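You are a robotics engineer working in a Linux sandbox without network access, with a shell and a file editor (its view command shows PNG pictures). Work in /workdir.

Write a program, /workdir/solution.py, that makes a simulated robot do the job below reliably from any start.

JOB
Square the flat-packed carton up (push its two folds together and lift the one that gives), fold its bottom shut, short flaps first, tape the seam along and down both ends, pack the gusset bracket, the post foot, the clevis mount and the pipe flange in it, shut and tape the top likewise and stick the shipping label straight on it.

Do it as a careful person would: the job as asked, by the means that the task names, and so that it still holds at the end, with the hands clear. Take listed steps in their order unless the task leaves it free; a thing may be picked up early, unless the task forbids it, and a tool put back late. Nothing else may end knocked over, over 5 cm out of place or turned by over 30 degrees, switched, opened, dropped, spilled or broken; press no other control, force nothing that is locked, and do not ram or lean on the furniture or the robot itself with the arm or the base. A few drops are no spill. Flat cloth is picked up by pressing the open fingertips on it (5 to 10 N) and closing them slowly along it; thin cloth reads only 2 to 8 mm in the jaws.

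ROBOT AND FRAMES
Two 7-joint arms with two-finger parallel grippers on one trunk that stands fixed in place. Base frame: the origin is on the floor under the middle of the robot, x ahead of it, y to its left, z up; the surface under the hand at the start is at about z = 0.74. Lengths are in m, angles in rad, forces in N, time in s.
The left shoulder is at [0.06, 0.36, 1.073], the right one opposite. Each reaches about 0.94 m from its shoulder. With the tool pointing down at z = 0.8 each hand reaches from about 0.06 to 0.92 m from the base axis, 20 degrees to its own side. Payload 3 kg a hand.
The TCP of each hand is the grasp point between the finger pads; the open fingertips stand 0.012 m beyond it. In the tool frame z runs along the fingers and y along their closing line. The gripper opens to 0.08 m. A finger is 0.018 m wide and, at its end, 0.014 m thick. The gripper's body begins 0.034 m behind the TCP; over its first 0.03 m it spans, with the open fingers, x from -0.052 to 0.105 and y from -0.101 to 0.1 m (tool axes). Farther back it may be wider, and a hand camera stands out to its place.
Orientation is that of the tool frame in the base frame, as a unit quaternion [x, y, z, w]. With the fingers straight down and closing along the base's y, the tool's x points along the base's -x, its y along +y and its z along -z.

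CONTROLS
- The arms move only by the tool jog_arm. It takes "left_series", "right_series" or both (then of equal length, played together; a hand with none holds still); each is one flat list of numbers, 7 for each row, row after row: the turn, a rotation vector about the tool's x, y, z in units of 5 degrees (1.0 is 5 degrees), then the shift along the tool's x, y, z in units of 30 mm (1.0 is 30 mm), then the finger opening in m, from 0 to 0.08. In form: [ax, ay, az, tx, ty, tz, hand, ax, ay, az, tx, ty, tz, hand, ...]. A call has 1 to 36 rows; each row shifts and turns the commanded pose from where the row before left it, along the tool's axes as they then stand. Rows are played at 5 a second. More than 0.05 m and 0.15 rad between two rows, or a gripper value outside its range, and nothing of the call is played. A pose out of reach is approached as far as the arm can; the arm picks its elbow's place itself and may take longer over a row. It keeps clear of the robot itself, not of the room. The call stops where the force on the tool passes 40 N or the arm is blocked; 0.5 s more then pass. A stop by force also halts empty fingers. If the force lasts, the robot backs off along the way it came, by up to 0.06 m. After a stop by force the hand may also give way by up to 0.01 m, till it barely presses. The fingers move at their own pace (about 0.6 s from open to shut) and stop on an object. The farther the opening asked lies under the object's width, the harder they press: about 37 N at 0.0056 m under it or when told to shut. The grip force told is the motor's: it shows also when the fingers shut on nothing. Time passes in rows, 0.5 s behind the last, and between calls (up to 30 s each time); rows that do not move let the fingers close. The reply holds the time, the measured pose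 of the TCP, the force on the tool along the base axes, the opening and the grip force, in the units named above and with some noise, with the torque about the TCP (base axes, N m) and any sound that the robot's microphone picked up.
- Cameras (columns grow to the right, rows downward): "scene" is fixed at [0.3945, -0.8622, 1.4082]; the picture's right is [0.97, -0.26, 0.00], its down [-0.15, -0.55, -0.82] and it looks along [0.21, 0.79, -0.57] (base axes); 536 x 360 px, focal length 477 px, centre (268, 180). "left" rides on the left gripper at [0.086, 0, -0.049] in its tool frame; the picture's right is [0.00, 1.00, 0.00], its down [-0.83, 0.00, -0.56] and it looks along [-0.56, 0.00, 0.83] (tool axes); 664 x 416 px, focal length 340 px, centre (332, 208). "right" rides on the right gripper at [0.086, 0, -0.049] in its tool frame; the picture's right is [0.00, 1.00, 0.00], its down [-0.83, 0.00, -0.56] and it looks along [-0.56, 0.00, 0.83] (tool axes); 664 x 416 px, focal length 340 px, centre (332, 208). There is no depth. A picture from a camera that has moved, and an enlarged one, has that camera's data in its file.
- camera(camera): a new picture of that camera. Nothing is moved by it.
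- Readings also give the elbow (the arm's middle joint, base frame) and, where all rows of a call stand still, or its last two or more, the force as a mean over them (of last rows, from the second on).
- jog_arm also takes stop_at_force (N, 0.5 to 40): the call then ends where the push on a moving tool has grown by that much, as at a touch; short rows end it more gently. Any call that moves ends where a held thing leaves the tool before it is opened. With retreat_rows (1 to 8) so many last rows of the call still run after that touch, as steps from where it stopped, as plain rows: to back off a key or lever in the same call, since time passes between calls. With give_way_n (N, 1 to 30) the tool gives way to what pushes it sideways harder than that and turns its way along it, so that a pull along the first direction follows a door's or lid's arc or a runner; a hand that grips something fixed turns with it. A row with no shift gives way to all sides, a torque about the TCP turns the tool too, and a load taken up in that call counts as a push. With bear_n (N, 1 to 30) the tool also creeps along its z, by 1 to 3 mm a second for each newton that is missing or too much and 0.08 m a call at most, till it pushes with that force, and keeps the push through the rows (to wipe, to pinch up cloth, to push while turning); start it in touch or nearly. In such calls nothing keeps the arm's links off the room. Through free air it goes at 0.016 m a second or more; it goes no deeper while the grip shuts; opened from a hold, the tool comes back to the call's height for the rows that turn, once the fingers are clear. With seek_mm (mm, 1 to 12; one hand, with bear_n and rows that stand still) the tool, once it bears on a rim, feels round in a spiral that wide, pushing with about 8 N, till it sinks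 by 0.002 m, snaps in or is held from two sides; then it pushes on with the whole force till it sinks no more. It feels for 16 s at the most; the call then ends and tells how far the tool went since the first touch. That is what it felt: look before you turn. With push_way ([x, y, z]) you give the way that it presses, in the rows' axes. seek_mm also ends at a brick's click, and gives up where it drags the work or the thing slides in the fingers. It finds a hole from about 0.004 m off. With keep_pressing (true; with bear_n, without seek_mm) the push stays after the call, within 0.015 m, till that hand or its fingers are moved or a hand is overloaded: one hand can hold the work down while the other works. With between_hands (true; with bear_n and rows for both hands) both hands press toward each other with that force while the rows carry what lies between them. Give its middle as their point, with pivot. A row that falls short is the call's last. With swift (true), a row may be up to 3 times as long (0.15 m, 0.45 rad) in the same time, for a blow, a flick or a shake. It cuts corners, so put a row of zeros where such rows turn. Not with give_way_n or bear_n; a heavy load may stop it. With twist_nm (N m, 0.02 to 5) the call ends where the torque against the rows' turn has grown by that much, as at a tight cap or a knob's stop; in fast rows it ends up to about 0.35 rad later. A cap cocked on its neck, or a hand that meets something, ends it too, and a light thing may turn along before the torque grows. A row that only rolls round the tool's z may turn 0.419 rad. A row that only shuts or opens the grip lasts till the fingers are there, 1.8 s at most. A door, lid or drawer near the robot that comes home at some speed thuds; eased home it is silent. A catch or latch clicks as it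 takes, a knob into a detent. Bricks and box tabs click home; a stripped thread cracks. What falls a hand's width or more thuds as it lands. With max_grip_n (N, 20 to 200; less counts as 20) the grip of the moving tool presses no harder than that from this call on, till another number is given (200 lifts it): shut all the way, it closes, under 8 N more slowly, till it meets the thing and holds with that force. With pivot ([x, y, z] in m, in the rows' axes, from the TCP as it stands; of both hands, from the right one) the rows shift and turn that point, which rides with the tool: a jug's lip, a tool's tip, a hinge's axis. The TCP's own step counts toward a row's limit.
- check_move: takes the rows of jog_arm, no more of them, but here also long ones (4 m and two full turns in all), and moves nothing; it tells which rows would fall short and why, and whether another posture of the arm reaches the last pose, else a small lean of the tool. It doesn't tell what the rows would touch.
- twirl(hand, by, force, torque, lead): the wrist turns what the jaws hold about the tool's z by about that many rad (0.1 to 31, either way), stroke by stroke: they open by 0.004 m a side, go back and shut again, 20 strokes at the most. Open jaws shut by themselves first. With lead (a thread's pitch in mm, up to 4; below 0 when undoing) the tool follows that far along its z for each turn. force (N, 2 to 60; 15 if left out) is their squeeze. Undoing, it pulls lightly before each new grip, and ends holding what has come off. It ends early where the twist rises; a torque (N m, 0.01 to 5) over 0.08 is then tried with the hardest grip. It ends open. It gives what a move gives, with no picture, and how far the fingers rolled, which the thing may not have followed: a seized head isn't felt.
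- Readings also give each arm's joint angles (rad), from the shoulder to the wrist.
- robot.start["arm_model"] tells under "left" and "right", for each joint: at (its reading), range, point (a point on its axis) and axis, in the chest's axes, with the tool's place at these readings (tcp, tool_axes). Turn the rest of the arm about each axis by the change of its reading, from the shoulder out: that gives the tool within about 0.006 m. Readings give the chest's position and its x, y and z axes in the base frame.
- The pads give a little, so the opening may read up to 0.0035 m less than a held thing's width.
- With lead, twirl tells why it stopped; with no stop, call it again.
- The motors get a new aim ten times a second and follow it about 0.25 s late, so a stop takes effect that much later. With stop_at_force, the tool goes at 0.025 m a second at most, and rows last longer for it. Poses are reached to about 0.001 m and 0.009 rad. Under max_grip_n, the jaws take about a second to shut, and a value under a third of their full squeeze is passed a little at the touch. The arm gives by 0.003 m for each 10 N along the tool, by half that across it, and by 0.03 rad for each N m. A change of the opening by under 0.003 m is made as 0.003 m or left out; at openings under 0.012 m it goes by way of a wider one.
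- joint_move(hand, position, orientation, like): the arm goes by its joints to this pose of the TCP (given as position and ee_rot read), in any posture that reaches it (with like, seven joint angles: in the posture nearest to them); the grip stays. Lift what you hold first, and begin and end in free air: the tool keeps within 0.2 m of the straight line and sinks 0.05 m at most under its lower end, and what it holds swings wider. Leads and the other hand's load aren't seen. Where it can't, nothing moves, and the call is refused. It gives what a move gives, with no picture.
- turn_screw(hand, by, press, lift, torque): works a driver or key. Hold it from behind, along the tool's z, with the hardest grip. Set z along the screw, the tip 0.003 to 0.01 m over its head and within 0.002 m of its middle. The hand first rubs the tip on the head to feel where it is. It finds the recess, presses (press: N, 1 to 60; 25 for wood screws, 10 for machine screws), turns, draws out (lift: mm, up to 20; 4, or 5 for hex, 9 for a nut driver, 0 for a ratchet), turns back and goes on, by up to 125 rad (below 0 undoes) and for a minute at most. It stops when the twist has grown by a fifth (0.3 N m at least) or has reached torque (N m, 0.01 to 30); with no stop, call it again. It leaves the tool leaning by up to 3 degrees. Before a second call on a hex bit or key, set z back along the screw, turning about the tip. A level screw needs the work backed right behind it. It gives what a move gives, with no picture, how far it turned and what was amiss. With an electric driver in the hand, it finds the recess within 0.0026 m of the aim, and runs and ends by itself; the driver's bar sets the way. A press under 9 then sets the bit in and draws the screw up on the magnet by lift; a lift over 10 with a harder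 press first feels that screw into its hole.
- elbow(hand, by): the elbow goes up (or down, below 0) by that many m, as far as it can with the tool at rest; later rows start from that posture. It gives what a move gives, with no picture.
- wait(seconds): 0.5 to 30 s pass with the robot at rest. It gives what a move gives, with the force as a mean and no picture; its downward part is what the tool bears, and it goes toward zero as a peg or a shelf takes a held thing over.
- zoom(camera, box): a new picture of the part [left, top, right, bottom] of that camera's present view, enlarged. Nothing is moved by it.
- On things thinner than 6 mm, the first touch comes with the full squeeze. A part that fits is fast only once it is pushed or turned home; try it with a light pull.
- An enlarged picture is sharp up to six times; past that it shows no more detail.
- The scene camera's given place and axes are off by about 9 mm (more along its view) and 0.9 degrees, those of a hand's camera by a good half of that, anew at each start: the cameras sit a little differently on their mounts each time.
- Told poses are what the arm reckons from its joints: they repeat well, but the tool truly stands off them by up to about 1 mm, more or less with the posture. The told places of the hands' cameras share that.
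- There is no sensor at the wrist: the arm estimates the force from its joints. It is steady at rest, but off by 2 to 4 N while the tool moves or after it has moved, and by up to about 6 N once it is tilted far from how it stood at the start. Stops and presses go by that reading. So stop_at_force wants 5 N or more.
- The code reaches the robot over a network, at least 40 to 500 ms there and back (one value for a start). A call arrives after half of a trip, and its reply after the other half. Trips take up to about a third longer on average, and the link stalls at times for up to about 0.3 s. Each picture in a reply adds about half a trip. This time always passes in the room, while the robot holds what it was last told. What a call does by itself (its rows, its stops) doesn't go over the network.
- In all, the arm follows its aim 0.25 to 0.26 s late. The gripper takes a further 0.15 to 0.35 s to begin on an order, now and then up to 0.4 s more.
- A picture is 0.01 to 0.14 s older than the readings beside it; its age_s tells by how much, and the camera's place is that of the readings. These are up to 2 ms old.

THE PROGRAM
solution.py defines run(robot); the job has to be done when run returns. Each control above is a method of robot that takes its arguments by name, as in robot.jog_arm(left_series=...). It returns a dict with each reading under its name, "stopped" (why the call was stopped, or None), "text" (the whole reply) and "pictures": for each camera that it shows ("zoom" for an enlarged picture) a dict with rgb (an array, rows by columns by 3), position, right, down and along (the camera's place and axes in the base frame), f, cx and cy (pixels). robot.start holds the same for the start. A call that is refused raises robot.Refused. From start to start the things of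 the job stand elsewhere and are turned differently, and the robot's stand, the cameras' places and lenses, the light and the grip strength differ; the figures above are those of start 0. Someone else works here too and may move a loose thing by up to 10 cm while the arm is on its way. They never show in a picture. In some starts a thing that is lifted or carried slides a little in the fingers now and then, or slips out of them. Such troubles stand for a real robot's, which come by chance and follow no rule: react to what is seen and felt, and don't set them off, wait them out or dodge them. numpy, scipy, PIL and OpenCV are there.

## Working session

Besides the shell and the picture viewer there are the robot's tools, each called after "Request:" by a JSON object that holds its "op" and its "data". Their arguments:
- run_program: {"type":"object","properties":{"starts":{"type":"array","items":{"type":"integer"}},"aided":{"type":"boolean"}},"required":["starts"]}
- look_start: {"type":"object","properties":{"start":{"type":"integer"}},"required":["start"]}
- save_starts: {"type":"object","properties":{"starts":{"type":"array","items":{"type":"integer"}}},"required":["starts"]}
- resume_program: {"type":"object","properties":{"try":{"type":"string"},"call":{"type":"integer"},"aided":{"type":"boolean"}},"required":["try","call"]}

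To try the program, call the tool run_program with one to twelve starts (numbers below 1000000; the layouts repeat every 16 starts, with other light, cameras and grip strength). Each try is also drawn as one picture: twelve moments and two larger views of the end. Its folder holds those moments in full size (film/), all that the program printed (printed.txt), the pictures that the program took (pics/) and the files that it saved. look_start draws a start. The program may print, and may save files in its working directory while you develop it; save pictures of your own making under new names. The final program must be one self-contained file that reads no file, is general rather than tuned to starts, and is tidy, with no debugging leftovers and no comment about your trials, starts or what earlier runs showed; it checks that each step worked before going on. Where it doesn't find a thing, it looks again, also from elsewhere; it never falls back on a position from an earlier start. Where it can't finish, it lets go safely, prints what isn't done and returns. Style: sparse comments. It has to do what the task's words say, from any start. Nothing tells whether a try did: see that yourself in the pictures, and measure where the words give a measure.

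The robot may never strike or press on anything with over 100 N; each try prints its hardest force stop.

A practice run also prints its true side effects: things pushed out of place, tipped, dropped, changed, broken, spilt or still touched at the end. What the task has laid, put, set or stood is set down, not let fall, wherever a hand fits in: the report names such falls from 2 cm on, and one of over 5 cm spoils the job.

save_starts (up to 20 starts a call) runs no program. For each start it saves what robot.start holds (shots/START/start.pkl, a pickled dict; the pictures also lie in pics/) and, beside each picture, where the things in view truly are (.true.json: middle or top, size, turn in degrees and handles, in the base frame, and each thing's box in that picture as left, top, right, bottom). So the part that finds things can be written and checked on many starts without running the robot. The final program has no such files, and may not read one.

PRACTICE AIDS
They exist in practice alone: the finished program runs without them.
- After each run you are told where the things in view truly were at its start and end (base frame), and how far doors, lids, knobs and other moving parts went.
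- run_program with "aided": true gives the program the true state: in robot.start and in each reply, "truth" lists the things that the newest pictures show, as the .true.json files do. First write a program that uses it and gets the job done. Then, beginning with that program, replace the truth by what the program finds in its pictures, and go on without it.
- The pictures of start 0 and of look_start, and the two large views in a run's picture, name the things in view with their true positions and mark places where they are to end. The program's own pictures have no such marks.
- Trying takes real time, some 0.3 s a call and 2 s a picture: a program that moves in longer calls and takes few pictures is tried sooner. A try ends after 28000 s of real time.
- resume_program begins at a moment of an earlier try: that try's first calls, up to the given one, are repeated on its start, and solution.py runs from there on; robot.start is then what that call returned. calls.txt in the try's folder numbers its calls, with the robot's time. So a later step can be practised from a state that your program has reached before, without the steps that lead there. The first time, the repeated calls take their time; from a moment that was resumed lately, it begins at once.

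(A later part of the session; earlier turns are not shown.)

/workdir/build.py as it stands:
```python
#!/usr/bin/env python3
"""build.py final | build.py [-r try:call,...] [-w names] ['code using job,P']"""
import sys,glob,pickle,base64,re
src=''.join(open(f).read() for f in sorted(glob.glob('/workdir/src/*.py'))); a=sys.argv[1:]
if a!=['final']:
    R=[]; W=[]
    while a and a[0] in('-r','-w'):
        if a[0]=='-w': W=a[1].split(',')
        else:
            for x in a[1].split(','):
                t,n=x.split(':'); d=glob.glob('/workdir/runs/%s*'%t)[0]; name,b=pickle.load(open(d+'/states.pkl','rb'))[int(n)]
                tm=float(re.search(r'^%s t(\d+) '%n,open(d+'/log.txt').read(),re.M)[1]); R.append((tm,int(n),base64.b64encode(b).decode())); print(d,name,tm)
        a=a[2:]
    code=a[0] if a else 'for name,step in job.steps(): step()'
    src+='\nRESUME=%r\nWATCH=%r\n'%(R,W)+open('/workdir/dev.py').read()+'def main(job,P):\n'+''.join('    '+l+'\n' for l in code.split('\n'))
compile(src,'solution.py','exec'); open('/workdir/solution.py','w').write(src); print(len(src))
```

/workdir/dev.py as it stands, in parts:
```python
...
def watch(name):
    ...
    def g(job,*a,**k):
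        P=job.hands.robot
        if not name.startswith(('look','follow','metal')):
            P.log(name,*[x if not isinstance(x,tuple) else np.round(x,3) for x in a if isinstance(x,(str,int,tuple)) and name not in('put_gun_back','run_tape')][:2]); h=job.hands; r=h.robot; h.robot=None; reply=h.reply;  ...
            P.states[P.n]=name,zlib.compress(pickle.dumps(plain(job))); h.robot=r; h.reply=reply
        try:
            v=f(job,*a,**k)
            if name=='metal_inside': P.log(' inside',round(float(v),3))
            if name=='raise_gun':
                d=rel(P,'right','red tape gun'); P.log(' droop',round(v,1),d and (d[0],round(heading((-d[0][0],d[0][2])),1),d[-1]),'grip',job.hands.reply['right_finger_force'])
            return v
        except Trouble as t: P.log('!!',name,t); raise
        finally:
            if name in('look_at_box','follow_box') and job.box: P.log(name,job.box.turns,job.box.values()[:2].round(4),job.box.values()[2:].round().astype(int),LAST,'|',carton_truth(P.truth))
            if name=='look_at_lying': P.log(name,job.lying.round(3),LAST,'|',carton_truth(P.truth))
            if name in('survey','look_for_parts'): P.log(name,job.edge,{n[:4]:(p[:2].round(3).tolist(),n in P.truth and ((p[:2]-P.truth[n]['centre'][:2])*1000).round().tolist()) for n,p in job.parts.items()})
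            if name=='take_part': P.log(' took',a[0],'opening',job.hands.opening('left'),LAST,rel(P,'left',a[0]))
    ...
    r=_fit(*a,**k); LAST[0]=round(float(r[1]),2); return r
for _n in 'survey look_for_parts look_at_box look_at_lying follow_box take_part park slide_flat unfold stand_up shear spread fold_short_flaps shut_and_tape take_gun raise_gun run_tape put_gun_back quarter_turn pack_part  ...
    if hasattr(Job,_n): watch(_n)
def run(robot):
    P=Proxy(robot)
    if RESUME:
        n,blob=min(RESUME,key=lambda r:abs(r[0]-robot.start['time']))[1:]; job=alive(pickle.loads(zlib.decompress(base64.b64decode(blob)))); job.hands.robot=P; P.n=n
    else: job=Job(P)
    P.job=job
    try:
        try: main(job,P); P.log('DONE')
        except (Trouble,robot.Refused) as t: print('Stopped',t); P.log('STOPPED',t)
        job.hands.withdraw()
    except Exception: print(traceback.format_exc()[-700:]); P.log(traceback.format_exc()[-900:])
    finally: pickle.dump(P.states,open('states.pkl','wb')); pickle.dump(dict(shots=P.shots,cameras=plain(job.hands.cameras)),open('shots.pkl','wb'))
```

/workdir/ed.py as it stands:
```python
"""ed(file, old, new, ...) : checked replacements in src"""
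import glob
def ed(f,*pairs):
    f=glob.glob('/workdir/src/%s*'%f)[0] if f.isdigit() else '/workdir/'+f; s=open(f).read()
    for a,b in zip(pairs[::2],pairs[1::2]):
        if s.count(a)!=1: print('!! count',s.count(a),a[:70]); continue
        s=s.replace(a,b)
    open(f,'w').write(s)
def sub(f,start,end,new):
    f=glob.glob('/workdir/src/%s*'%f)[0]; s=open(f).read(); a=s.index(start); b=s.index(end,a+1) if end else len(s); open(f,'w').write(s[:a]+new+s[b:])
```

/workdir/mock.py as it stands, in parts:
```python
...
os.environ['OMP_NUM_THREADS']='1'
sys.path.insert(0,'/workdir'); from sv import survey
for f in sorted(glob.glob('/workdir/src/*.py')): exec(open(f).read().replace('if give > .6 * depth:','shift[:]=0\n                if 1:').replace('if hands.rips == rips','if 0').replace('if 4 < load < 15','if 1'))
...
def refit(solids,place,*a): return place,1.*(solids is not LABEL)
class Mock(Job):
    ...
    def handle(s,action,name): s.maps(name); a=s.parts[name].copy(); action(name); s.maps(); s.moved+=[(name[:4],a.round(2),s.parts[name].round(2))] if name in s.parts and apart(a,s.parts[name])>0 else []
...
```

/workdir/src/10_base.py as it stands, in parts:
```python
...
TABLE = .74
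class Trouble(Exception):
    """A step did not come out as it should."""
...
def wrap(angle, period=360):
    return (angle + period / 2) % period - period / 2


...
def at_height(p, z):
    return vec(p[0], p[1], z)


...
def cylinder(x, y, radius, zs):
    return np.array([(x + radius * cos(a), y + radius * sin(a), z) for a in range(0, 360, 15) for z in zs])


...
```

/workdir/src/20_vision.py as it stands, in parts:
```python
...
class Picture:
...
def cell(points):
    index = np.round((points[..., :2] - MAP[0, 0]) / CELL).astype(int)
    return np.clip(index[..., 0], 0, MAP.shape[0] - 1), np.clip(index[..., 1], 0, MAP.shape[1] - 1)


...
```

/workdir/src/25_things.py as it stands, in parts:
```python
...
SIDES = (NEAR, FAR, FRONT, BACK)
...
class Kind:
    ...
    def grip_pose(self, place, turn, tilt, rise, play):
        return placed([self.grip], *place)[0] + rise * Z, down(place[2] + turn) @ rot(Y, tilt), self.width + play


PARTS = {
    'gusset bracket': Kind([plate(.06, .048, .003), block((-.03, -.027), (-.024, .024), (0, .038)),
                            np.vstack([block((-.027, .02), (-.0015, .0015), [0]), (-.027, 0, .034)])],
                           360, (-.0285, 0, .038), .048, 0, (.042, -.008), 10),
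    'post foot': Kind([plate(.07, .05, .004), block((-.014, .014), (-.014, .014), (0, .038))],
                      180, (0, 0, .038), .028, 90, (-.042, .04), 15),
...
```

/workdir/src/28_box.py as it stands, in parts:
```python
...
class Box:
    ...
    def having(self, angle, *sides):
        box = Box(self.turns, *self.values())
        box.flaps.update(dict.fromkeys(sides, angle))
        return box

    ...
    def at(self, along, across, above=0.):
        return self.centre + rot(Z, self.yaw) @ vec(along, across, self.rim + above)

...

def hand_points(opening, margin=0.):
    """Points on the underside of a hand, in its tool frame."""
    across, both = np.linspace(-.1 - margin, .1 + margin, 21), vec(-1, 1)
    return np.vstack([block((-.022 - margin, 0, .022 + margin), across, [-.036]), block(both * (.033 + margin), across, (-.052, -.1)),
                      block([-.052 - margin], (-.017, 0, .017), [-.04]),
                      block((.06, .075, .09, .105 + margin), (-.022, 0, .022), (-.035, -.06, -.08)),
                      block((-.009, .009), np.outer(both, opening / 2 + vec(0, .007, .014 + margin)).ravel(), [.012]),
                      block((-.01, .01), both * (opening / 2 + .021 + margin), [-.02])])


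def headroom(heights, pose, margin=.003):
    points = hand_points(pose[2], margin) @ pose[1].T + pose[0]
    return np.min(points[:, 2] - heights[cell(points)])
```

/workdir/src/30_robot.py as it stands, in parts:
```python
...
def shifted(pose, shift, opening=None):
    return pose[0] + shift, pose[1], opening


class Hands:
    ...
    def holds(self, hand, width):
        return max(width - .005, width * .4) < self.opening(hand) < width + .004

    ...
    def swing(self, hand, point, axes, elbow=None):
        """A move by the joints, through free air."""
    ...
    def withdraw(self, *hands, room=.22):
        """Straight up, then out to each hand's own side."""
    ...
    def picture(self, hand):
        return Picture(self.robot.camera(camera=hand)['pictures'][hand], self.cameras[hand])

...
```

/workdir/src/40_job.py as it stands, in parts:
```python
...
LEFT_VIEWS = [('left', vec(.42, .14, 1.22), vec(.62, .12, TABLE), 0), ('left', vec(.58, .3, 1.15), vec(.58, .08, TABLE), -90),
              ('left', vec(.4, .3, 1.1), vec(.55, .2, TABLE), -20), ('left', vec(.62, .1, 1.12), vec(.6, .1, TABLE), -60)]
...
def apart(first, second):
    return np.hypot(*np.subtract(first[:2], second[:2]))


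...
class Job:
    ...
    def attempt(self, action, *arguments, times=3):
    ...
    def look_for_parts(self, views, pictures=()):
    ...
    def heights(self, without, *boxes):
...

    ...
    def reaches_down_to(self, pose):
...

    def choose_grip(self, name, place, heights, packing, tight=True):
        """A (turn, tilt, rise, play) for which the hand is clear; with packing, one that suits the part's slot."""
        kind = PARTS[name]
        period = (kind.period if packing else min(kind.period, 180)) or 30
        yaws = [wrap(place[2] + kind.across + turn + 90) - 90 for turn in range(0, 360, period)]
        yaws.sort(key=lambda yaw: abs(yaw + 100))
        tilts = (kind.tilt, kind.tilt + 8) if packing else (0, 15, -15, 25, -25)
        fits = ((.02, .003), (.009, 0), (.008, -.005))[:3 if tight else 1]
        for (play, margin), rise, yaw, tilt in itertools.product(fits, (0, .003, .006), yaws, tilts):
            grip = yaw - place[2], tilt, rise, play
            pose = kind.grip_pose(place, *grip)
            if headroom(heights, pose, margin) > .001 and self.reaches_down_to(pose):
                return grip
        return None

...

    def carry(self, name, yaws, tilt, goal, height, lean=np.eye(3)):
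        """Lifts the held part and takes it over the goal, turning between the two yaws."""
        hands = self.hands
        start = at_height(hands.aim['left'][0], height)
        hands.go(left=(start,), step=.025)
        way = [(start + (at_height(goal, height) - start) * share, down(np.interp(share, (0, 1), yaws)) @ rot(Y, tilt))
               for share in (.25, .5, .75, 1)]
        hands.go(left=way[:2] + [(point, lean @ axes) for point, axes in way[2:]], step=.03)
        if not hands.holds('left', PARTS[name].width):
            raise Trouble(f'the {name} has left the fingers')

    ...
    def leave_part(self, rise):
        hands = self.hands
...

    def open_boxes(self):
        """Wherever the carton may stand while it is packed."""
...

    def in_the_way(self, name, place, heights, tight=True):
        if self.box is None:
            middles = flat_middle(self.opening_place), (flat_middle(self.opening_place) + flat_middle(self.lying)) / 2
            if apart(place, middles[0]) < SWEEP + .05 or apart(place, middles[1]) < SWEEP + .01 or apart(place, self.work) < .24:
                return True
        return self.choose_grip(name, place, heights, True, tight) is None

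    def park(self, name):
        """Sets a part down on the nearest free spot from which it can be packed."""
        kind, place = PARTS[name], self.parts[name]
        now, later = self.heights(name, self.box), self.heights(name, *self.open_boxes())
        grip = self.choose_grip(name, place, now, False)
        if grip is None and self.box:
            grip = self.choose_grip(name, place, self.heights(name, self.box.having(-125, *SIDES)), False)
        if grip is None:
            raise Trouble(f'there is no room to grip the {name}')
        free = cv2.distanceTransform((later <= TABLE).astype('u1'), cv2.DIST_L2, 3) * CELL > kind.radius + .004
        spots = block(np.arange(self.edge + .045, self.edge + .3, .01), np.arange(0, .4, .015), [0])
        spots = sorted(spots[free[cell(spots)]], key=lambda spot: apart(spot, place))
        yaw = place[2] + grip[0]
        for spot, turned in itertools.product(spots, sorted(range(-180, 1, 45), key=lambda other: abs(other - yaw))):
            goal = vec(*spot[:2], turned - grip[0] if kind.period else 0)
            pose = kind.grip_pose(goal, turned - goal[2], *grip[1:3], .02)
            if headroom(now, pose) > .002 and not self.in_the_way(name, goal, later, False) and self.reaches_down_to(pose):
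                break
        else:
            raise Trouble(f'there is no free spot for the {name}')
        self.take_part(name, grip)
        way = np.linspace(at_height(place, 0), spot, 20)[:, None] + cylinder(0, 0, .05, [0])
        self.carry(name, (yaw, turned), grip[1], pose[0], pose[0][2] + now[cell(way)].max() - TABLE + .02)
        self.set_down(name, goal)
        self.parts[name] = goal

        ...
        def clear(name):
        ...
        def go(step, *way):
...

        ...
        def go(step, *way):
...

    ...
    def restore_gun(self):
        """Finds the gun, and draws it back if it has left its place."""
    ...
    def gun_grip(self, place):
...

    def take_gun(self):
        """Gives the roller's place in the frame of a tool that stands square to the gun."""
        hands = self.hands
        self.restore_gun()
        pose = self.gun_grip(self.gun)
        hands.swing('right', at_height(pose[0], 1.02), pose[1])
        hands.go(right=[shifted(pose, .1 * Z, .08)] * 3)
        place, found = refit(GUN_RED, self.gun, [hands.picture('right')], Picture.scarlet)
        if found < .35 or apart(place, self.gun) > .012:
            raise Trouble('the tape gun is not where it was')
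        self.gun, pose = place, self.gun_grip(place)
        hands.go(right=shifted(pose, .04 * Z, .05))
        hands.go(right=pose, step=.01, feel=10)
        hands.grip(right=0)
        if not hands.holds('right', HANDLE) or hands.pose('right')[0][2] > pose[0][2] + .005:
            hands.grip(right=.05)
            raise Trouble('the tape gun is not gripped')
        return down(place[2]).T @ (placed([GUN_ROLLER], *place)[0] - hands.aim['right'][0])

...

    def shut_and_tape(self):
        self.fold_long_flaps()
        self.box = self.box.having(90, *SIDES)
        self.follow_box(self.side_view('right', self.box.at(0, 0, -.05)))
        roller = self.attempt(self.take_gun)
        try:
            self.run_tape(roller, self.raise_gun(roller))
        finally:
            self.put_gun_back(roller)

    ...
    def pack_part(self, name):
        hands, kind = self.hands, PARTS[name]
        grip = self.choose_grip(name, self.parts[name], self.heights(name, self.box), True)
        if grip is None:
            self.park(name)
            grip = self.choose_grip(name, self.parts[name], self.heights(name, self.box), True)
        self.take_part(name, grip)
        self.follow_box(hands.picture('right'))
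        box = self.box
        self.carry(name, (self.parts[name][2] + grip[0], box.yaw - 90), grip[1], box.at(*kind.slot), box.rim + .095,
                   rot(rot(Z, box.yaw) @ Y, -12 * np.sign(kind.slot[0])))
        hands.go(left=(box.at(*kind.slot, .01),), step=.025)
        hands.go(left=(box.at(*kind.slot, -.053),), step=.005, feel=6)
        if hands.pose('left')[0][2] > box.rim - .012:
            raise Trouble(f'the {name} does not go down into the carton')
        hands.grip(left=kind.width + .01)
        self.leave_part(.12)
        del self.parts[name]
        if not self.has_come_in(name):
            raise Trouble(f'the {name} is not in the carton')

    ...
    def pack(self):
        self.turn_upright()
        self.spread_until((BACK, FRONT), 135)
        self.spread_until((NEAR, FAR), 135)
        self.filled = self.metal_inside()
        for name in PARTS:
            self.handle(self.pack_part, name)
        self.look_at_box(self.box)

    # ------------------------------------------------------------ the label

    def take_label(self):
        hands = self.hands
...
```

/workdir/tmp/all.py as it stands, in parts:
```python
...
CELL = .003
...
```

```bash
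cd /workdir; cat > tmp/e1.py <<'E'
import sys; sys.path.insert(0,'/workdir')
from ed import *
ed('40','''        self.restore_gun()
        pose = self.gun_grip(self.gun)
''','''        pose = self.gun_grip(self.gun)
''',
'''    def shut_and_tape(self):
''','''    def shut_and_tape(self):
        self.restore_gun()
''',"roller = self.attempt(self.take_gun)","roller = self.take_gun()")
sub('40',"    def choose_grip(","    def carry(",'''    def choose_grip(self, name, place, heights, way):
        """A (turn, tilt, rise, play) for which the hand is clear.

        A 'roomy' or 'packing' grip suits the part's slot, a 'square' one lies on its faces, an 'askew' one need not."""
        kind = PARTS[name]
        period = {'square': min(kind.period, 180), 'askew': 15}.get(way, kind.period) or 30
        yaws = [wrap(place[2] + kind.across + turn + 90) - 90 for turn in range(0, 360, period)]
        yaws.sort(key=lambda yaw: abs(yaw + 100))
        tilts = (kind.tilt, kind.tilt + 8) if way in ('roomy', 'packing') else (0, 15, -15, 25, -25)
        fits = {'roomy': [(.02, .003)], 'askew': [(.025, .01), (.02, 0)]}.get(way, [(.02, .003), (.009, 0), (.008, -.005)])
        for (play, margin), rise, yaw, tilt in itertools.product(fits, (0, .003, .006), yaws, tilts):
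            grip = yaw - place[2], tilt, rise, play
            pose = kind.grip_pose(place, *grip)
            if headroom(heights, pose, margin) > .001 and self.reaches_down_to(pose):
                return grip
        return None

    def close_on(self, name, grip):
        hands, kind = self.hands, PARTS[name]
        pose = kind.grip_pose(self.parts[name], *grip)
        hands.withdraw('left')
        hands.swing('left', at_height(pose[0], 1), pose[1])
        for height in (.11, .03):
            hands.go(left=[shifted(pose, height * Z, pose[2])] * 3)
            place, found = refit(kind.solids, self.parts[name], [hands.picture('left')], Picture.metal,
                                 (16, 10, 6, 4, 3), kind.period > 0)
            if found < .15 or apart(place, self.parts[name]) > .012:
                raise Trouble(f'the {name} is not where it was')
            self.parts[name] = place
            pose = kind.grip_pose(place, *grip)
        hands.go(left=pose, step=.01, feel=10)
        hands.grip(left=0)
        return pose

    def take_part(self, name, grip):
        hands, pose = self.hands, self.close_on(name, grip)
        if not hands.holds('left', PARTS[name].width) or hands.pose('left')[0][2] > pose[0][2] + .005:
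            hands.grip(left=pose[2])
            raise Trouble(f'the {name} is not gripped')

    def tug(self, name, heights):
        """Drags a hemmed-in part into the open by whichever of its sides the hand gets at."""
        hands, place = self.hands, self.parts[name]
        grip = self.choose_grip(name, place, heights, 'askew')
        if grip is None:
            raise Trouble(f'there is no room to grip the {name}')
        pose, room = self.close_on(name, grip), clearance(heights)
        steps = sorted((step for length in (.03, .06, .09) for step in cylinder(0, 0, length, [0])),
                       key=lambda step: -room[cell(np.linspace(place, place + step, 6))].sum())
        steps = (step for step in steps if place[0] + step[0] > self.edge + .05
                 and headroom(heights, shifted(pose, step, 0), 0) > 0 and self.reaches_down_to(shifted(pose, step)))
        hands.go(left=shifted(pose, next(steps, 0) + .001 * Z, 0), step=.008, feel=10)
        hands.grip(left=pose[2])
        self.leave_part(.12)
        self.look_for_parts(LEFT_VIEWS)

''')
ed('40',"def in_the_way(self, name, place, heights, tight=True):","def in_the_way(self, name, place, heights, way='packing'):",
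"self.choose_grip(name, place, heights, True, tight) is None","self.choose_grip(name, place, heights, way) is None",
'''        grip = self.choose_grip(name, place, now, False)
        if grip is None and self.box:
            grip = self.choose_grip(name, place, self.heights(name, self.box.having(-125, *SIDES)), False)
        if grip is None:
            raise Trouble(f'there is no room to grip the {name}')
        free = cv2.distanceTransform((later <= TABLE).astype('u1'), cv2.DIST_L2, 3) * CELL > kind.radius + .004
''','''        grip = self.choose_grip(name, place, now, 'square')
        if grip is None:
            return self.tug(name, now)
        free = clearance(later) > kind.radius + .004
''',"self.in_the_way(name, goal, later, False)","self.in_the_way(name, goal, later, 'roomy')",
'''        grip = self.choose_grip(name, self.parts[name], self.heights(name, self.box), True)
        if grip is None:
            self.park(name)
            grip = self.choose_grip(name, self.parts[name], self.heights(name, self.box), True)
''','''        self.clear_way(name)
        grip = self.choose_grip(name, self.parts[name], self.heights(name, self.box), 'packing')
''')
ed('28','''def hand_points(''','''def clearance(heights):
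    """How far each cell is from the nearest thing."""
    return cv2.distanceTransform((heights <= TABLE).astype('u1'), cv2.DIST_L2, 3) * CELL


def hand_points(''')
E
python3 tmp/e1.py; grep -n -A12 "def make_room" src/40_job.py; cat mock.py | head -60
```

```text
317:    def make_room(self):
318-        def clear(name):
319-            if self.in_the_way(name, self.parts[name], self.heights(name, *self.open_boxes())):
320-                self.park(name)
321-        for name in sorted(PARTS, key=lambda name: -self.parts[name][1]):
322-            self.handle(clear, name)
323-
324-    # ------------------------------------------------------------ squaring up
325-
326-    def draw(self, start, end, first_yaw, last_yaw):
327-        """Slides a thing over the table under the right hand's open fingertips, pressed on it at start."""
328-        hands, start = self.hands, start + FINGERTIP
329-        hands.above(right=(start, down(first_yaw), .08))
"""offline reach/clearance check: mock.py [layouts]"""
import sys,glob,pickle,os
os.environ['OMP_NUM_THREADS']='1'
sys.path.insert(0,'/workdir'); from sv import survey
for f in sorted(glob.glob('/workdir/src/*.py')): exec(open(f).read().replace('if give > .6 * depth:','shift[:]=0\n                if 1:').replace('if hands.rips == rips','if 0').replace('if 4 < load < 15','if 1'))
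cv2.setNumThreads(1); np.set_printoptions(suppress=True,linewidth=200)
FOOT=[.82,.86,1.01,.92,.88,.83,.97,.99,.97,.84,.89,.82,.82,.80,.77,.82]
START=pickle.load(open('/workdir/shots/0/start.pkl','rb'))
def scene(i):
    f='/workdir/tmp/scene%d.pkl'%i
    if not os.path.exists(f):
        S,t=survey(i); cams={'l':Camera(),'r':Camera()}; P={k:Picture(v,cams[k[-1]]) for k,v in S.items() if k[-1]!='s'}
        A=[P[k] for k in P if k[:-2] in('over','c0','c1')]; c=find_flat_carton([P['over:l'],P['over:r']],0)
        c,q=fit(lying_carton,c,[.02,.02,5],A,Picture.card,(14,10,6,4,3,3),list(cams.values())); L=[P[k] for k in ('over:l','side:l') if k in P]
        pickle.dump(dict(lying=c,edge=find_edge(A),crates=find_crates(A+L)&(MAP[...,0]>find_edge(A)),gun=find_gun([P['over:r'],P['c0:r']]),label=find_label(L),parts={n:vec(*t[n]['centre'][:2],t[n]['yaw']*(PARTS[n].period>0)) for n in PARTS}),open(f,'wb'))
    return pickle.load(open(f,'rb'))
def segs(arm,q):
    x,R,P,A=arm.forward(q); fl=x-R[:,2]*.103
    return dict(upper=(P[1],P[3],.075),fore=(P[3],P[5],.075),wr=(P[5],P[6],.06),l7=(P[6],fl,.055),hand=(x-R[:,2]*.07-R[:,1]*.07,x-R[:,2]*.07+R[:,1]*.07,.032),cam=(x-R[:,2]*.06,x-R[:,2]*.06+R[:,0]*.09,.02))
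TT=np.linspace(0,1,12)[:,None]
class Fake:
    Refused=ValueError
    def __init__(s,i):
        s.start=START; s.i=i; s.q={h:vec(*START[h+'_joint angles']) for h in HANDS}; s.g=dict(left=.08,right=.08); s.log={}; s.t=0; s.sw=dict(left=0,right=25); s.gun=None
    def bind(s,job): s.job=job; s.cmd={h:job.hands.pose(h) for h in HANDS}
    def note(s,what,v,lim):
        f=sys._getframe()
        while f and not (f.f_code.co_name in vars(Job) and f.f_code.co_name not in('attempt','seek','handle')): f=f.f_back
        j=s.job; k=(f.f_code.co_name if f else 'end')+('%d'%j.box.turns if j.box else ''),what
        if v<lim: s.log[k]=min(v,s.log.get(k,(9,))[0]),f.f_lineno if f and v<s.log.get(k,(9,))[0] else s.log.get(k,(0,0))[1]
    def check(s,hs):
        j=s.job; S={h:segs(j.hands.arms[h],s.q[h]) for h in HANDS}; pts={h:{k:(a+(b-a)*TT,r) for k,(a,b,r) in S[h].items()} for h in HANDS}
        s.note('arms',min(np.linalg.norm(a[:,None]-b[None],axis=2).min()-r-u for k,(a,r) in pts['left'].items() for m,(b,u) in pts['right'].items() if not(k in('hand','cam') and m in('hand','cam'))),.04)
        s.note('hands',min(np.linalg.norm(a[:,None]-b[None],axis=2).min()-r-u for k,(a,r) in pts['left'].items() for m,(b,u) in pts['right'].items() if k in('hand','cam') and m in('hand','cam')),.005)
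        for h in hs:
            p,R=s.cmd[h]; arm=j.hands.arms[h]; P=hand_points(s.g[h])@R.T+p
            P=np.vstack([P,(block((-.033,.033),(-.1,0,.1),[-.1])@R.T+p),(block([.105],(-.022,.022),[-.08])@R.T+p)]+[a+d*r for k,(a,r) in pts[h].items() if k in('fore','wr','l7') for d in(-Z,X,unit(X-Z))])
            if h=='right' and s.gun is not None: P=np.vstack([P,s.gun@R.T+p])
            for name,H in s.H.items():
                if name=='gun' and s.near_gun and h=='right': continue
                d=P[:,2]-H[cell(P)]; d=d[H[cell(P)]>TABLE+.005]
                if len(d): s.note(h[0]+'-'+name,d.min(),.004)
            m=(abs(P[:,1]+.25)<.25)&(P[:,2]<1.02)
            if m.any(): s.note(h[0]+'-poster',((FOOT[s.i]+(P[m,2]-.74)*.75-P[m,0])*.8).min(),.015)
            s.note(h[0]+'-j%d'%(abs(s.q[h][:,None]-arm.limits).min(1).argmin()+1),abs(s.q[h][:,None]-arm.limits).min()/10,.008); s.note(h[0]+'-straight',(s.q[h][3]-.35)/10,.02)
            if h=='left': s.note('elbow',.42-S[h]['upper'][1][1],0)
    def reply(s):
        r=dict(stopped=None,text='')
        for h in HANDS: r.update({h+'_position':s.cmd[h][0],h+'_ee_rot':Rotation.from_matrix(s.cmd[h][1]).as_quat(),h+'_force':[0,0,0],h+'_opening':s.g[h],h+'_finger_force':float(os.environ.get('GRIP',21))})
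        return r
    def solve(s,h):
        arm=s.job.hands.arms[h]; q=s.q[h]; s.q[h],e=arm.approach(*s.cmd[h],q,s.sw[h])
        if e>.001:
            for sw in (s.sw[h],s.sw[h]+25):
                if e>.001: s.q[h],e=min((s.q[h],e),arm.posture(*s.cmd[h],sw),key=lambda r:r[1])
        s.note(h[0]+'-miss',-e,-.001)
    def jog_arm(s,**k):
        rows={h:np.reshape(k[h+'_series'],(-1,7)) for h in HANDS if h+'_series' in k}; n=len(next(iter(rows.values()))); s.t+=n*.2+.8
        for i in range(n):
            for h,r in rows.items():
```

```bash
cd /workdir; cat > tmp/e1.py <<'E'
import sys; sys.path.insert(0,'/workdir')
from ed import *
sub('40',"    def make_room(self):","    # ------------------------------------------------------------ squaring up",'''    def clear_way(self, name):
        for _ in range(4):
            if not self.in_the_way(name, self.parts[name], self.heights(name, *self.open_boxes())):
                return
            self.park(name)
        raise Trouble(f'the {name} cannot be got into the open')

    def make_room(self):
        for name in sorted(PARTS, key=lambda name: -self.parts[name][1]):
            self.handle(self.clear_way, name)

''')
ed('40','''        for name in PARTS:
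            self.handle(self.pack_part, name)
''','''        for name in PARTS:
            with contextlib.suppress(Trouble):    # there may be more room for it once the others are in
                self.handle(self.pack_part, name)
        for name in PARTS:
            if name not in self.packed:
                self.handle(self.pack_part, name)
''')
ed('dev.py',"take_part park ","take_part park tug draw ","job.hands.robot=P; P.n=n","job.hands.robot=P; P.n=n","        if not name.startswith(('look','follow','metal')):","        if not name.startswith(('look','follow','metal','draw')):")
ed('mock.py',".replace('if hands.rips == rips','if 0')",".replace('if hands.rips > rips','if 1')")
E
python3 tmp/e1.py; sed -n 60,200p mock.py; grep -nE "^(533|535|364|369|37[0-9]) " runs/068_start27/log.txt runs/068_start18/log.txt | cut -c1-110; grep -E "^(3[23][0-9]) " runs/053_start12/log.txt | cut -c1-110
```

```text
            for h,r in rows.items():
                r=r[i]; assert np.linalg.norm(r[3:6])*.03<.05 and np.linalg.norm(r[:3])*5<8.59 and 0<=r[6]<=.08,r
                p,R=s.cmd[h]; s.cmd[h]=p+R@r[3:6]*.03,R@Rotation.from_rotvec(np.radians(r[:3]*5)).as_matrix(); s.g[h]=r[6]; s.solve(h)
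            if i%2==0 or i==n-1: s.check(rows)
        return s.reply()
    def joint_move(s,hand,position,orientation,like):
        s.cmd[hand]=vec(*position),Rotation.from_quat(orientation).as_matrix(); s.q[hand]=vec(*like); s.sw[hand]=30 if sys._getframe(2).f_code.co_name=='take_label' else s.job.hands.arms[hand].swing; s.solve(hand); s.check([hand]); s.t+=4; return s.reply()
Hands.force=lambda *a:vec(0,0,0)
Hands.holds=lambda *a:True; Hands.picture=lambda *a:None
def gun_droop(p): return -6.
def refit(solids,place,*a): return place,1.*(solids is not LABEL)
class Mock(Job):
    def maps(s,without=None):
        none=s.crates&False; s.hands.robot.H=dict(crate=relief(s.crates,[]),feeder=relief(none,placed(FEEDER,*s.label)),gun=relief(none,placed(GUN,*s.gun)),parts=relief(none,[x for n,p in s.parts.items() if n!=without for x in placed(PARTS[n].solids,*p)]))
    def survey(s):
        s.__dict__.update(scene(s.hands.robot.i)); s.maps(); s.hands.robot.near_gun=False; s.hands.withdraw(); s.plan_places(); s.moved=[]
    def seek(s,what,find,views,pictures=()):
        s.hands.withdraw(views[0][0]); s.hands.view(*views[0]); return s.gun if 'gun' in what else s.label
    def handle(s,action,name): s.maps(name); a=s.parts[name].copy(); action(name); s.maps(); s.moved+=[(name[:4],a.round(2),s.parts[name].round(2))] if name in s.parts and apart(a,s.parts[name])>0 else []
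    def look_at_lying(s,e): s.side_views(flat_middle(e)); s.lying=e
    def look_at_box(s,*e): s.side_views(at_height(e[0].centre,e[0].middle)); s.box=e[0]; s.hands.safe=1 if s.box.turns==2 else SAFE
    def follow_box(s,*p): pass
    def metal_inside(s): s.hands.view('left',s.box.at(0,0,.27),s.box.at(0,0),s.box.yaw-90); return .1*(4-len(s.parts))
    def stick_label(s): s.take_label(); s.lay_label(); s.look_at_box(s.box)
    def work_on_box(s,action,expected,fault,times=3): action(); s.look_at_box(*expected())
    def take_gun(s):
        r=s.hands.robot; r.near_gun=True; x=Job.take_gun(s); p,R=r.cmd['right']; r.gun=(np.vstack(placed(GUN,*s.gun))-p)@R; return x
    def put_gun_back(s,*a): Job.put_gun_back(s,*a); s.hands.robot.gun=None; s.hands.robot.near_gun=False
    def attempt(s,action,*a,**k): return action(*a)
def one(i):
    r=Fake(i); j=Mock(r); r.bind(j)
    try:
        for n,f in j.steps(): f()
    except Trouble as t: r.log[('TROUBLE',str(t))]=0,0
    return '%d t%d work%s moved %s\n   '%(i,r.t,j.work[:2].round(2),' '.join('%s(%.2f %.2f)>(%.2f %.2f)'%(m[0],*m[1][:2],*m[2][:2]) for m in j.moved))+', '.join('%s %s %d'%(*k,v[0]*1000) for k,v in r.log.items() if not re.search(SKIP,'%s %s'%k))
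SKIP=os.environ.get('SKIP','take_label. l-feeder|fold_long_flaps. arms|lay_label2 arms|straight|-j[0-9]')
if __name__=='__main__':
    from multiprocessing import Pool
    for x in Pool(2).imap(one,[int(a) for a in sys.argv[1:]] or range(16)): print(x,flush=True)
runs/068_start27/log.txt:74:375 t780 look_at_box 2 [ 0.5735 -0.176 ] [-27  94   3   1 -71 -72] [0.85] | C[ 0.5
runs/068_start27/log.txt:75:375 t780 spread [180   0] 135
runs/068_start27/log.txt:116:533 t1084   > heard: thud
runs/068_start27/log.txt:117:533 t1084   > stopped in row 8 (right hand): the held thing left the tool
runs/068_start27/log.txt:118:533 t1084 !! raise_gun what was held has left the fingers
runs/068_start27/log.txt:119:533 t1084 put_gun_back
runs/068_start27/log.txt:120:535 t1087 !! shut_and_tape what was held has left the fingers
runs/068_start18/log.txt:70:364 t650   > heard: thud
runs/068_start18/log.txt:71:364 t650   > stopped in row 6 (left hand): the held thing left the tool
runs/068_start18/log.txt:72:364 t650 !! pack_part what was held has left the fingers
runs/068_start18/log.txt:73:369 t656  inside 0.282
runs/068_start18/log.txt:74:376 t667 look_for_parts 0.5480000000000003 {'pipe': ([0.745, 0.151], [1.0, -1.0]),
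runs/068_start18/log.txt:75:376 t667 pack_part gusset bracket
runs/068_start18/log.txt:76:376 t667 park gusset bracket
runs/068_start18/log.txt:77:376 t667 !! park there is no room to grip the gusset bracket
runs/068_start18/log.txt:78:376 t667 !! pack_part there is no room to grip the gusset bracket
321 t622   > hardest press of base, trunk or arm so far: 148 N
323 t624   > hardest press of base, trunk or arm so far: 148 N
324 t626   > hardest press of base, trunk or arm so far: 148 N
324 t626  took clevis mount opening 0.0277 [0.83] (array([-4.,  0., 16.]), -78.0, 0, 2)
325 t626 follow_box 2 [ 0.5681 -0.1345] [-29  93 -67 -72 -66 -68] [0.92] | C[ 0.534 -0.205  0.792] y151 t90 bt
326 t628   > hardest press of base, trunk or arm so far: 148 N
327 t631   > heard: thud
327 t631   > hardest press of base, trunk or arm so far: 148 N
327 t631   > stopped in row 11 (left hand): the held thing left the tool
327 t631 !! pack_part stopped in row 11 (left hand): the held thing left the tool; the commanded pose is now t
328 t632   > hardest press of base, trunk or arm so far: 148 N
329 t634   > hardest press of base, trunk or arm so far: 148 N
330 t636   > hardest press of base, trunk or arm so far: 148 N
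331 t638   > hardest press of base, trunk or arm so far: 148 N
333 t641   > hardest press of base, trunk or arm so far: 148 N
334 t642   > hardest press of base, trunk or arm so far: 148 N
335 t642 look_for_parts 0.35000000000000014 {'clev': ([0.522, 0.053], [-1.0, 1.0]), 'pipe': ([0.569, 0.215], [
335 t642 pack_part clevis mount
335 t642 park clevis mount
335 t642 !! park there is no room to grip the clevis mount
335 t642 !! pack_part there is no room to grip the clevis mount
336 t644   > hardest press of base, trunk or arm so far: 148 N
337 t648   > hardest press of base, trunk or arm so far: 148 N
338 t649   > hardest press of base, trunk or arm so far: 148 N
```

```bash
cd /workdir; ./build.py -r 068_start18:376,068_start27:542,068_start25:222 "if job.gun_rest is None: job.gun_rest=job.gun
if P.n==376:
    for n in ('gusset bracket','clevis mount'): job.handle(job.pack_part,n)
elif P.n==542:
    job.work_on_box(job.shut_and_tape, lambda: [job.box.having(90, *SIDES), job.box.having(45, *SIDES), job.box], job.untaped, times=7); job.restore_gun()
else:
    job.restore_gun(); r=job.take_gun()
    try: job.run_tape(r,job.raise_gun(r))
    finally: job.put_gun_back(r)
    P.log(job.untaped(job.look_at_box(job.box)))"
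```

```text
/workdir/runs/068_start18 park 667.0
/workdir/runs/068_start27 shut_and_tape 1097.0
/workdir/runs/068_start25 take_gun 374.0
108821
```

Request:
{"op": "resume_program", "data": {"try": "068_start18", "call": 376, "aided": true}}

```text
start 18: the program ran to its end; ended at 764 s after 55 calls; force stops 0; side effects: none; picture: runs/073_start18/film.png
truly, at the start (base frame, m): flat-packed carton middle [0.728, -0.143, 0.742], turned -98.0 degrees; gusset bracket middle [0.659, 0.039, 0.759], turned -94.0 degrees; flat-packed carton inside top [0.683, -0.137, 0.818], turned -98.0 degrees; post foot middle [0.636, 0.136, 0.759], turned -84.0 degrees; clevis mount middle [0.77, 0.068, 0.759], turned 177.0 degrees; pipe flange middle [0.744, 0.152, 0.758], turned -90.0 degrees; shipping label middle [0.881, 0.11, 0.815], turned -74.0 degrees; flat-packed carton back bottom flap middle [0.618, -0.279, 0.751], turned to 0.0 degrees (shut 90.0, open 0.0); flat-packed carton front bottom flap middle [0.64, -0.13, 0.742], turned to 0.0 degrees (shut 90.0, open 0.0); small crate middle [0.81, 0.38, 0.777], turned 1.0 degrees; flat-packed carton left bottom flap middle [0.648, -0.101, 0.748], turned to 0.0 degrees (shut 90.0, open 0.0); flat-packed carton back wall middle [0.706, -0.292, 0.751], turned to 178.0 degrees (shut 90.0, open 0.0); flat-packed carton right wall middle [0.701, -0.322, 0.744], turned to 2.0 degrees (shut 90.0, open 0.0); flat-packed carton left wall middle [0.732, -0.114, 0.748], turned to 2.0 degrees (shut 90.0, open 0.0); label feeder middle [0.906, 0.117, 0.777], turned -74.0 degrees; flat-packed carton back top flap middle [0.794, -0.305, 0.751], turned to 0.0 degrees (shut 90.0, open 0.0)
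truly, at the end (base frame, m): flat-packed carton middle [0.591, -0.22, 0.792], turned 151.0 degrees; gusset bracket middle [0.652, -0.205, 0.766], turned -118.0 degrees; flat-packed carton inside top [0.628, -0.152, 0.748], turned 151.0 degrees; post foot middle [0.601, -0.091, 0.766], turned -28.0 degrees; clevis mount middle [0.686, -0.145, 0.766], turned -118.0 degrees; pipe flange middle [0.744, 0.152, 0.758], turned -90.0 degrees; shipping label middle [0.881, 0.11, 0.815], turned -74.0 degrees; flat-packed carton back top flap middle [0.676, -0.051, 0.858], turned to -67.0 degrees (shut 90.0, open 0.0); flat-packed carton right top flap middle [0.5, -0.084, 0.854], turned to -67.1 degrees (shut 90.0, open 0.0); flat-packed carton back wall middle [0.659, -0.082, 0.792], turned to 92.6 degrees (shut 90.0, open 0.0); flat-packed carton right wall middle [0.532, -0.099, 0.792], turned to 87.4 degrees (shut 90.0, open 0.0); flat-packed carton right bottom flap middle [0.566, -0.116, 0.745], turned to 89.7 degrees (shut 90.0, open 0.0); flat-packed carton back bottom flap middle [0.641, -0.115, 0.742], turned to 90.0 degrees (shut 90.0, open 0.0); flat-packed carton front top flap middle [0.574, -0.251, 0.857], turned to -68.7 degrees (shut 90.0, open 0.0); flat-packed carton left top flap middle [0.751, -0.218, 0.852], turned to -70.5 degrees (shut 90.0, open 0.0); flat-packed carton left wall middle [0.719, -0.202, 0.792], turned to 87.4 degrees (shut 90.0, open 0.0)
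truly, parts that move: flat-packed carton back bottom flap turns from 90 (shut) to 0 (open) degrees: 0 at the start, -103.6 to 90.3 on the way, 90 at the end; flat-packed carton front bottom flap turns from 90 (shut) to 0 (open) degrees: 0 at the start, -109.1 to 90.2 on the way, 90 at the end; flat-packed carton left bottom flap turns from 90 (shut) to 0 (open) degrees: 0 at the start, -9.7 to 116.9 on the way, 89.7 at the end; flat-packed carton back wall turns from 90 (shut) to 0 (open) degrees: 178 at the start, 45 to 178 on the way, 92.6 at the end; flat-packed carton right wall turns from 90 (shut) to 0 (open) degrees: 2 at the start, 2 to 135 on the way, 87.4 at the end; flat-packed carton left wall turns from 90 (shut) to 0 (open) degrees: 2 at the start, 2 to 135 on the way, 87.4 at the end; flat-packed carton back top flap turns from 90 (shut) to 0 (open) degrees: 0 at the start, -132.3 to 4 on the way, -67 at the end; flat-packed carton front top flap turns from 90 (shut) to 0 (open) degrees: 0 at the start, -136 to 2.4 on the way, -68.7 at the end
```

Request:
{"op": "resume_program", "data": {"try": "068_start27", "call": 542, "aided": true}}

```text
start 27: the program ran to its end; ended at 1271 s after 75 calls; force stops 0; side effects: none; picture: runs/074_start27/film.png
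truly, at the start (base frame, m): flat-packed carton middle [0.628, -0.218, 0.742], turned -91.0 degrees; gusset bracket middle [0.644, 0.065, 0.759], turned 132.0 degrees; flat-packed carton inside top [0.583, -0.218, 0.818], turned -91.0 degrees; post foot middle [0.529, 0.161, 0.759], turned 168.0 degrees; clevis mount middle [0.707, 0.173, 0.759], turned 125.0 degrees; pipe flange middle [0.538, 0.019, 0.758], turned 30.0 degrees; shipping label middle [0.79, 0.044, 0.815], turned -121.0 degrees; flat-packed carton back bottom flap middle [0.537, -0.367, 0.751], turned to 0.0 degrees (shut 90.0, open 0.0); flat-packed carton front bottom flap middle [0.539, -0.217, 0.742], turned to 0.0 degrees (shut 90.0, open 0.0); flat-packed carton left bottom flap middle [0.543, -0.187, 0.748], turned to 0.0 degrees (shut 90.0, open 0.0); small crate middle [0.71, 0.33, 0.777], turned 1.0 degrees; flat-packed carton back wall middle [0.626, -0.368, 0.751], turned to 178.0 degrees (shut 90.0, open 0.0); flat-packed carton left wall middle [0.628, -0.188, 0.748], turned to 2.0 degrees (shut 90.0, open 0.0); flat-packed carton right wall middle [0.626, -0.398, 0.744], turned to 2.0 degrees (shut 90.0, open 0.0); flat-packed carton back top flap middle [0.715, -0.369, 0.751], turned to 0.0 degrees (shut 90.0, open 0.0); flat-packed carton left top flap middle [0.713, -0.189, 0.748], turned to 0.0 degrees (shut 90.0, open 0.0)
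truly, at the end (base frame, m): flat-packed carton middle [0.537, -0.248, 0.792], turned 151.0 degrees; shipping label middle [0.79, 0.044, 0.815], turned -121.0 degrees; red tape gun middle [0.673, -0.613, 0.769], turned -3.0 degrees; flat-packed carton right top flap middle [0.512, -0.145, 0.839], turned to 90.0 degrees (shut 90.0, open 0.0); flat-packed carton back top flap middle [0.588, -0.145, 0.843], turned to 90.3 degrees (shut 90.0, open 0.0); small crate middle [0.73, -0.816, 0.777], turned -2.0 degrees; flat-packed carton right wall middle [0.478, -0.127, 0.792], turned to 87.4 degrees (shut 90.0, open 0.0); flat-packed carton back wall middle [0.606, -0.111, 0.792], turned to 92.6 degrees (shut 90.0, open 0.0); flat-packed carton front top flap middle [0.555, -0.215, 0.843], turned to 90.3 degrees (shut 90.0, open 0.0); flat-packed carton left top flap middle [0.631, -0.215, 0.839], turned to 90.0 degrees (shut 90.0, open 0.0)
truly, parts that move: flat-packed carton back bottom flap turns from 90 (shut) to 0 (open) degrees: 0 at the start, -104.5 to 90.3 on the way, 90 at the end; flat-packed carton front bottom flap turns from 90 (shut) to 0 (open) degrees: 0 at the start, -109 to 90.3 on the way, 90 at the end; flat-packed carton left bottom flap turns from 90 (shut) to 0 (open) degrees: 0 at the start, -9.4 to 118.3 on the way, 89.7 at the end; flat-packed carton back wall turns from 90 (shut) to 0 (open) degrees: 178 at the start, 45 to 178 on the way, 92.6 at the end; flat-packed carton left wall turns from 90 (shut) to 0 (open) degrees: 2 at the start, 2 to 135 on the way, 87.4 at the end; flat-packed carton right wall turns from 90 (shut) to 0 (open) degrees: 2 at the start, 2 to 135 on the way, 87.4 at the end; flat-packed carton back top flap turns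 from 90 (shut) to 0 (open) degrees: 0 at the start, -135.4 to 90.3 on the way, 90.3 at the end; flat-packed carton left top flap turns from 90 (shut) to 0 (open) degrees: 0 at the start, -135.7 to 118.9 on the way, 90 at the end
```

Request:
{"op": "resume_program", "data": {"try": "068_start25", "call": 222, "aided": true}}

```text
start 25: the program ran to its end; ended at 472 s after 49 calls; force stops 0; side effects: none; picture: runs/075_start25/film.png
truly, at the start (base frame, m): flat-packed carton middle [0.634, -0.175, 0.742], turned -89.0 degrees; gusset bracket middle [0.526, 0.013, 0.759], turned -77.0 degrees; flat-packed carton inside top [0.59, -0.176, 0.818], turned -89.0 degrees; post foot middle [0.535, 0.144, 0.759], turned -133.0 degrees; clevis mount middle [0.638, 0.041, 0.759], turned -62.0 degrees; pipe flange middle [0.647, 0.166, 0.758], turned 52.0 degrees; shipping label middle [0.77, 0.074, 0.815], turned -108.0 degrees; flat-packed carton back wall middle [0.637, -0.325, 0.751], turned to 178.0 degrees (shut 90.0, open 0.0); flat-packed carton left wall middle [0.633, -0.145, 0.748], turned to 2.0 degrees (shut 90.0, open 0.0); flat-packed carton back bottom flap middle [0.549, -0.326, 0.751], turned to 0.0 degrees (shut 90.0, open 0.0); flat-packed carton front bottom flap middle [0.545, -0.177, 0.742], turned to 0.0 degrees (shut 90.0, open 0.0); flat-packed carton left bottom flap middle [0.549, -0.146, 0.748], turned to 0.0 degrees (shut 90.0, open 0.0); flat-packed carton right wall middle [0.638, -0.355, 0.744], turned to 2.0 degrees (shut 90.0, open 0.0); flat-packed carton back top flap middle [0.726, -0.323, 0.751], turned to 0.0 degrees (shut 90.0, open 0.0); flat-packed carton front top flap middle [0.723, -0.173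, 0.742], turned to 0.0 degrees (shut 90.0, open 0.0); flat-packed carton left top flap middle [0.718, -0.143, 0.748], turned to 0.0 degrees (shut 90.0, open 0.0)
truly, at the end (base frame, m): flat-packed carton middle [0.576, -0.258, 0.866], turned -24.0 degrees; flat-packed carton inside top [0.607, -0.187, 0.911], turned -24.0 degrees; clevis mount middle [0.652, 0.09, 0.759], turned -135.0 degrees; pipe flange middle [0.647, 0.166, 0.758], turned 52.0 degrees; shipping label middle [0.77, 0.074, 0.815], turned -108.0 degrees; flat-packed carton left bottom flap middle [0.546, -0.162, 0.913], turned to 89.7 degrees (shut 90.0, open 0.0); flat-packed carton back bottom flap middle [0.628, -0.155, 0.917], turned to 90.0 degrees (shut 90.0, open 0.0); flat-packed carton left wall middle [0.512, -0.145, 0.866], turned to 87.5 degrees (shut 90.0, open 0.0); flat-packed carton back wall middle [0.643, -0.12, 0.866], turned to 92.5 degrees (shut 90.0, open 0.0); flat-packed carton front bottom flap middle [0.591, -0.223, 0.917], turned to 90.0 degrees (shut 90.0, open 0.0); flat-packed carton right bottom flap middle [0.673, -0.215, 0.913], turned to 89.7 degrees (shut 90.0, open 0.0); flat-packed carton right wall middle [0.707, -0.232, 0.866], turned to 87.5 degrees (shut 90.0, open 0.0); flat-packed carton left top flap middle [0.511, -0.145, 0.782], turned to -1.0 degrees (shut 90.0, open 0.0); flat-packed carton back top flap middle [0.643, -0.12, 0.778], turned to 0.0 degrees (shut 90.0, open 0.0); red tape gun middle [0.757, -0.592, 0.769], turned -6.0 degrees; flat-packed carton front top flap middle [0.576, -0.257, 0.778], turned to 1.0 degrees (shut 90.0, open 0.0)
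truly, parts that move: flat-packed carton back wall turns from 90 (shut) to 0 (open) degrees: 178 at the start, 45 to 178 on the way, 92.5 at the end; flat-packed carton left wall turns from 90 (shut) to 0 (open) degrees: 2 at the start, 2 to 135 on the way, 87.5 at the end; flat-packed carton back bottom flap turns from 90 (shut) to 0 (open) degrees: 0 at the start, -105 to 90.1 on the way, 90 at the end; flat-packed carton front bottom flap turns from 90 (shut) to 0 (open) degrees: 0 at the start, -108.3 to 90 on the way, 90 at the end; flat-packed carton left bottom flap turns from 90 (shut) to 0 (open) degrees: 0 at the start, -9.7 to 118.6 on the way, 89.7 at the end; flat-packed carton right wall turns from 90 (shut) to 0 (open) degrees: 2 at the start, 2 to 135 on the way, 87.5 at the end; flat-packed carton back top flap turns from 90 (shut) to 0 (open) degrees: 0 at the start, -0.3 to 1.1 on the way, 0 at the end; flat-packed carton front top flap turns from 90 (shut) to 0 (open) degrees: 0 at the start, 0 to 1.9 on the way, 1 at the end
```

```bash
cd /workdir; for d in runs/069* runs/07*; do echo == $d; grep -vE "heard: rip|hardest" $d/log.txt | cut -c1-150 | head -42; done
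```

```text
== runs/069*
== runs/073_start18
376 t667 pack_part gusset bracket
376 t667 park gusset bracket
376 t667 tug gusset bracket
393 t701 look_for_parts 0.5480000000000003 {'pipe': ([0.745, 0.151], [1.0, -1.0]), 'clev': ([0.775, 0.075], [1.0, -1.0]), 'guss': ([0.612, 0.161], [1.
393 t701 take_part gusset bracket [ 0.   10.    0.    0.02]
400 t714  took gusset bracket opening 0.0476 [0.75] (array([-30.,  -1.,  14.]), -3.0, 0, 2)
401 t714 follow_box 2 [ 0.6251 -0.1506] [-29  93 -67 -71 -69 -68] [0.92] | C[ 0.591 -0.219  0.792] y151 t90 bB:90 bt:-67 bw:93 fB:90 ft:-69 lB:90 lt:-
405 t725   > stopped in row 13 (left hand): changed
411 t732  inside 0.401
411 t732 pack_part clevis mount
411 t732 take_part clevis mount [-180.     15.      0.      0.02]
419 t744  took clevis mount opening 0.0277 [0.76] (array([-4., -2., 15.]), -135.0, 0, 2)
420 t744 follow_box 2 [ 0.6253 -0.1507] [-29  93 -67 -71 -69 -68] [0.89] | C[ 0.591 -0.22   0.792] y151 t90 bB:90 bt:-67 bw:93 lB:90 lt:-70 lw:87 rB:9
424 t753   > stopped in row 13 (left hand): changed
430 t762  inside 0.507
430 t762 DONE
== runs/074_start27
542 t1098 shut_and_tape
572 t1164 follow_box 2 [ 0.5645 -0.178 ] [-30  93  90  90  90  90] [0.79] | C[ 0.534 -0.247  0.792] y150 t90 bB:90 bt:90 bw:93 fB:90 ft:90 lB:90 lt:90
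572 t1164 take_gun
578 t1176 raise_gun
581 t1185  droop -9.2 (array([-40.,  17.,  11.]), np.float64(15.4), 0) grip 44.7
581 t1185 run_tape
583 t1189   T climb [126   0 -44] shift [0 0 0] F [ 8 -4 -2] [-4  2 11] open 21.8
584 t1193   T climb [121   0  18] shift [3 0 0] F [ 0 -2 -3] [-4  1 11] open 21.8
586 t1198   T press_on_top [103   1  17] shift [3 0 0] F [ 2 -3  9] [-4  1 10] open 21.8
591 t1219   Q run_tape right [-0.99  0.28  1.38  2.98  2.33  1.36 -1.27]
592 t1220   T press_on_wall [-117    1   -9] shift [3 0 0] F [-6 -4 -2] [1 0 9] open 21.8
594 t1226   > heard: snap
596 t1230 put_gun_back
614 t1264 look_at_box 2 [ 0.5683 -0.1795] [-30  94  91  90  89  93] [0.76] | C[ 0.537 -0.248  0.792] y151 t90 bB:90 bt:90 bw:93 ft:90 lt:90 lw:87 rt:9
617 t1270 DONE
== runs/075_start25
225 t379 take_gun
231 t387 raise_gun
234 t395  droop -5.1 (array([-34.,  18.,  -0.]), np.float64(-0.0), 0) grip 23.3
234 t395 run_tape
236 t399   T climb [122   0 -44] shift [0 0 0] F [-1  2 -4] [0 1 6] open 22.1
237 t403   T climb [119   1  18] shift [1 0 0] F [-5  4 -4] [1 1 6] open 22.1
239 t407   T press_on_top [100   0  15] shift [1 0 0] F [-5  3 -3] [1 1 7] open 21.8
240 t408   T press_on_top [99  1 14] shift [ 1  0 -2] F [-4  3  2] [1 1 6] open 22.1
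246 t429   T press_on_wall [-115    0   -6] shift [1 0 0] F [-10   2  -4] [4 0 8] open 22.1
247 t430   T press_on_wall [-113    0   -7] shift [4 0 0] F [-10   4  -2] [5 0 7] open 22.1
248 t430   T press_on_wall [-111    1   -7] shift [6 0 0] F [-9  4 -2] [5 0 7] open 22.5
252 t440   > heard: snap
252 t440 put_gun_back
270 t471 look_at_box 0 [ 0.6089 -0.1878] [-24  89  90  90  85  94] [0.85] | C[ 0.576 -0.258  0.866] y-24 t90 bB:90 bw:92 fB:90 lB:90 lw:88 rB:90 rw:88
270 t471 None
270 t471 DONEgrep: runs/069*/log.txt: No such file or directory
```

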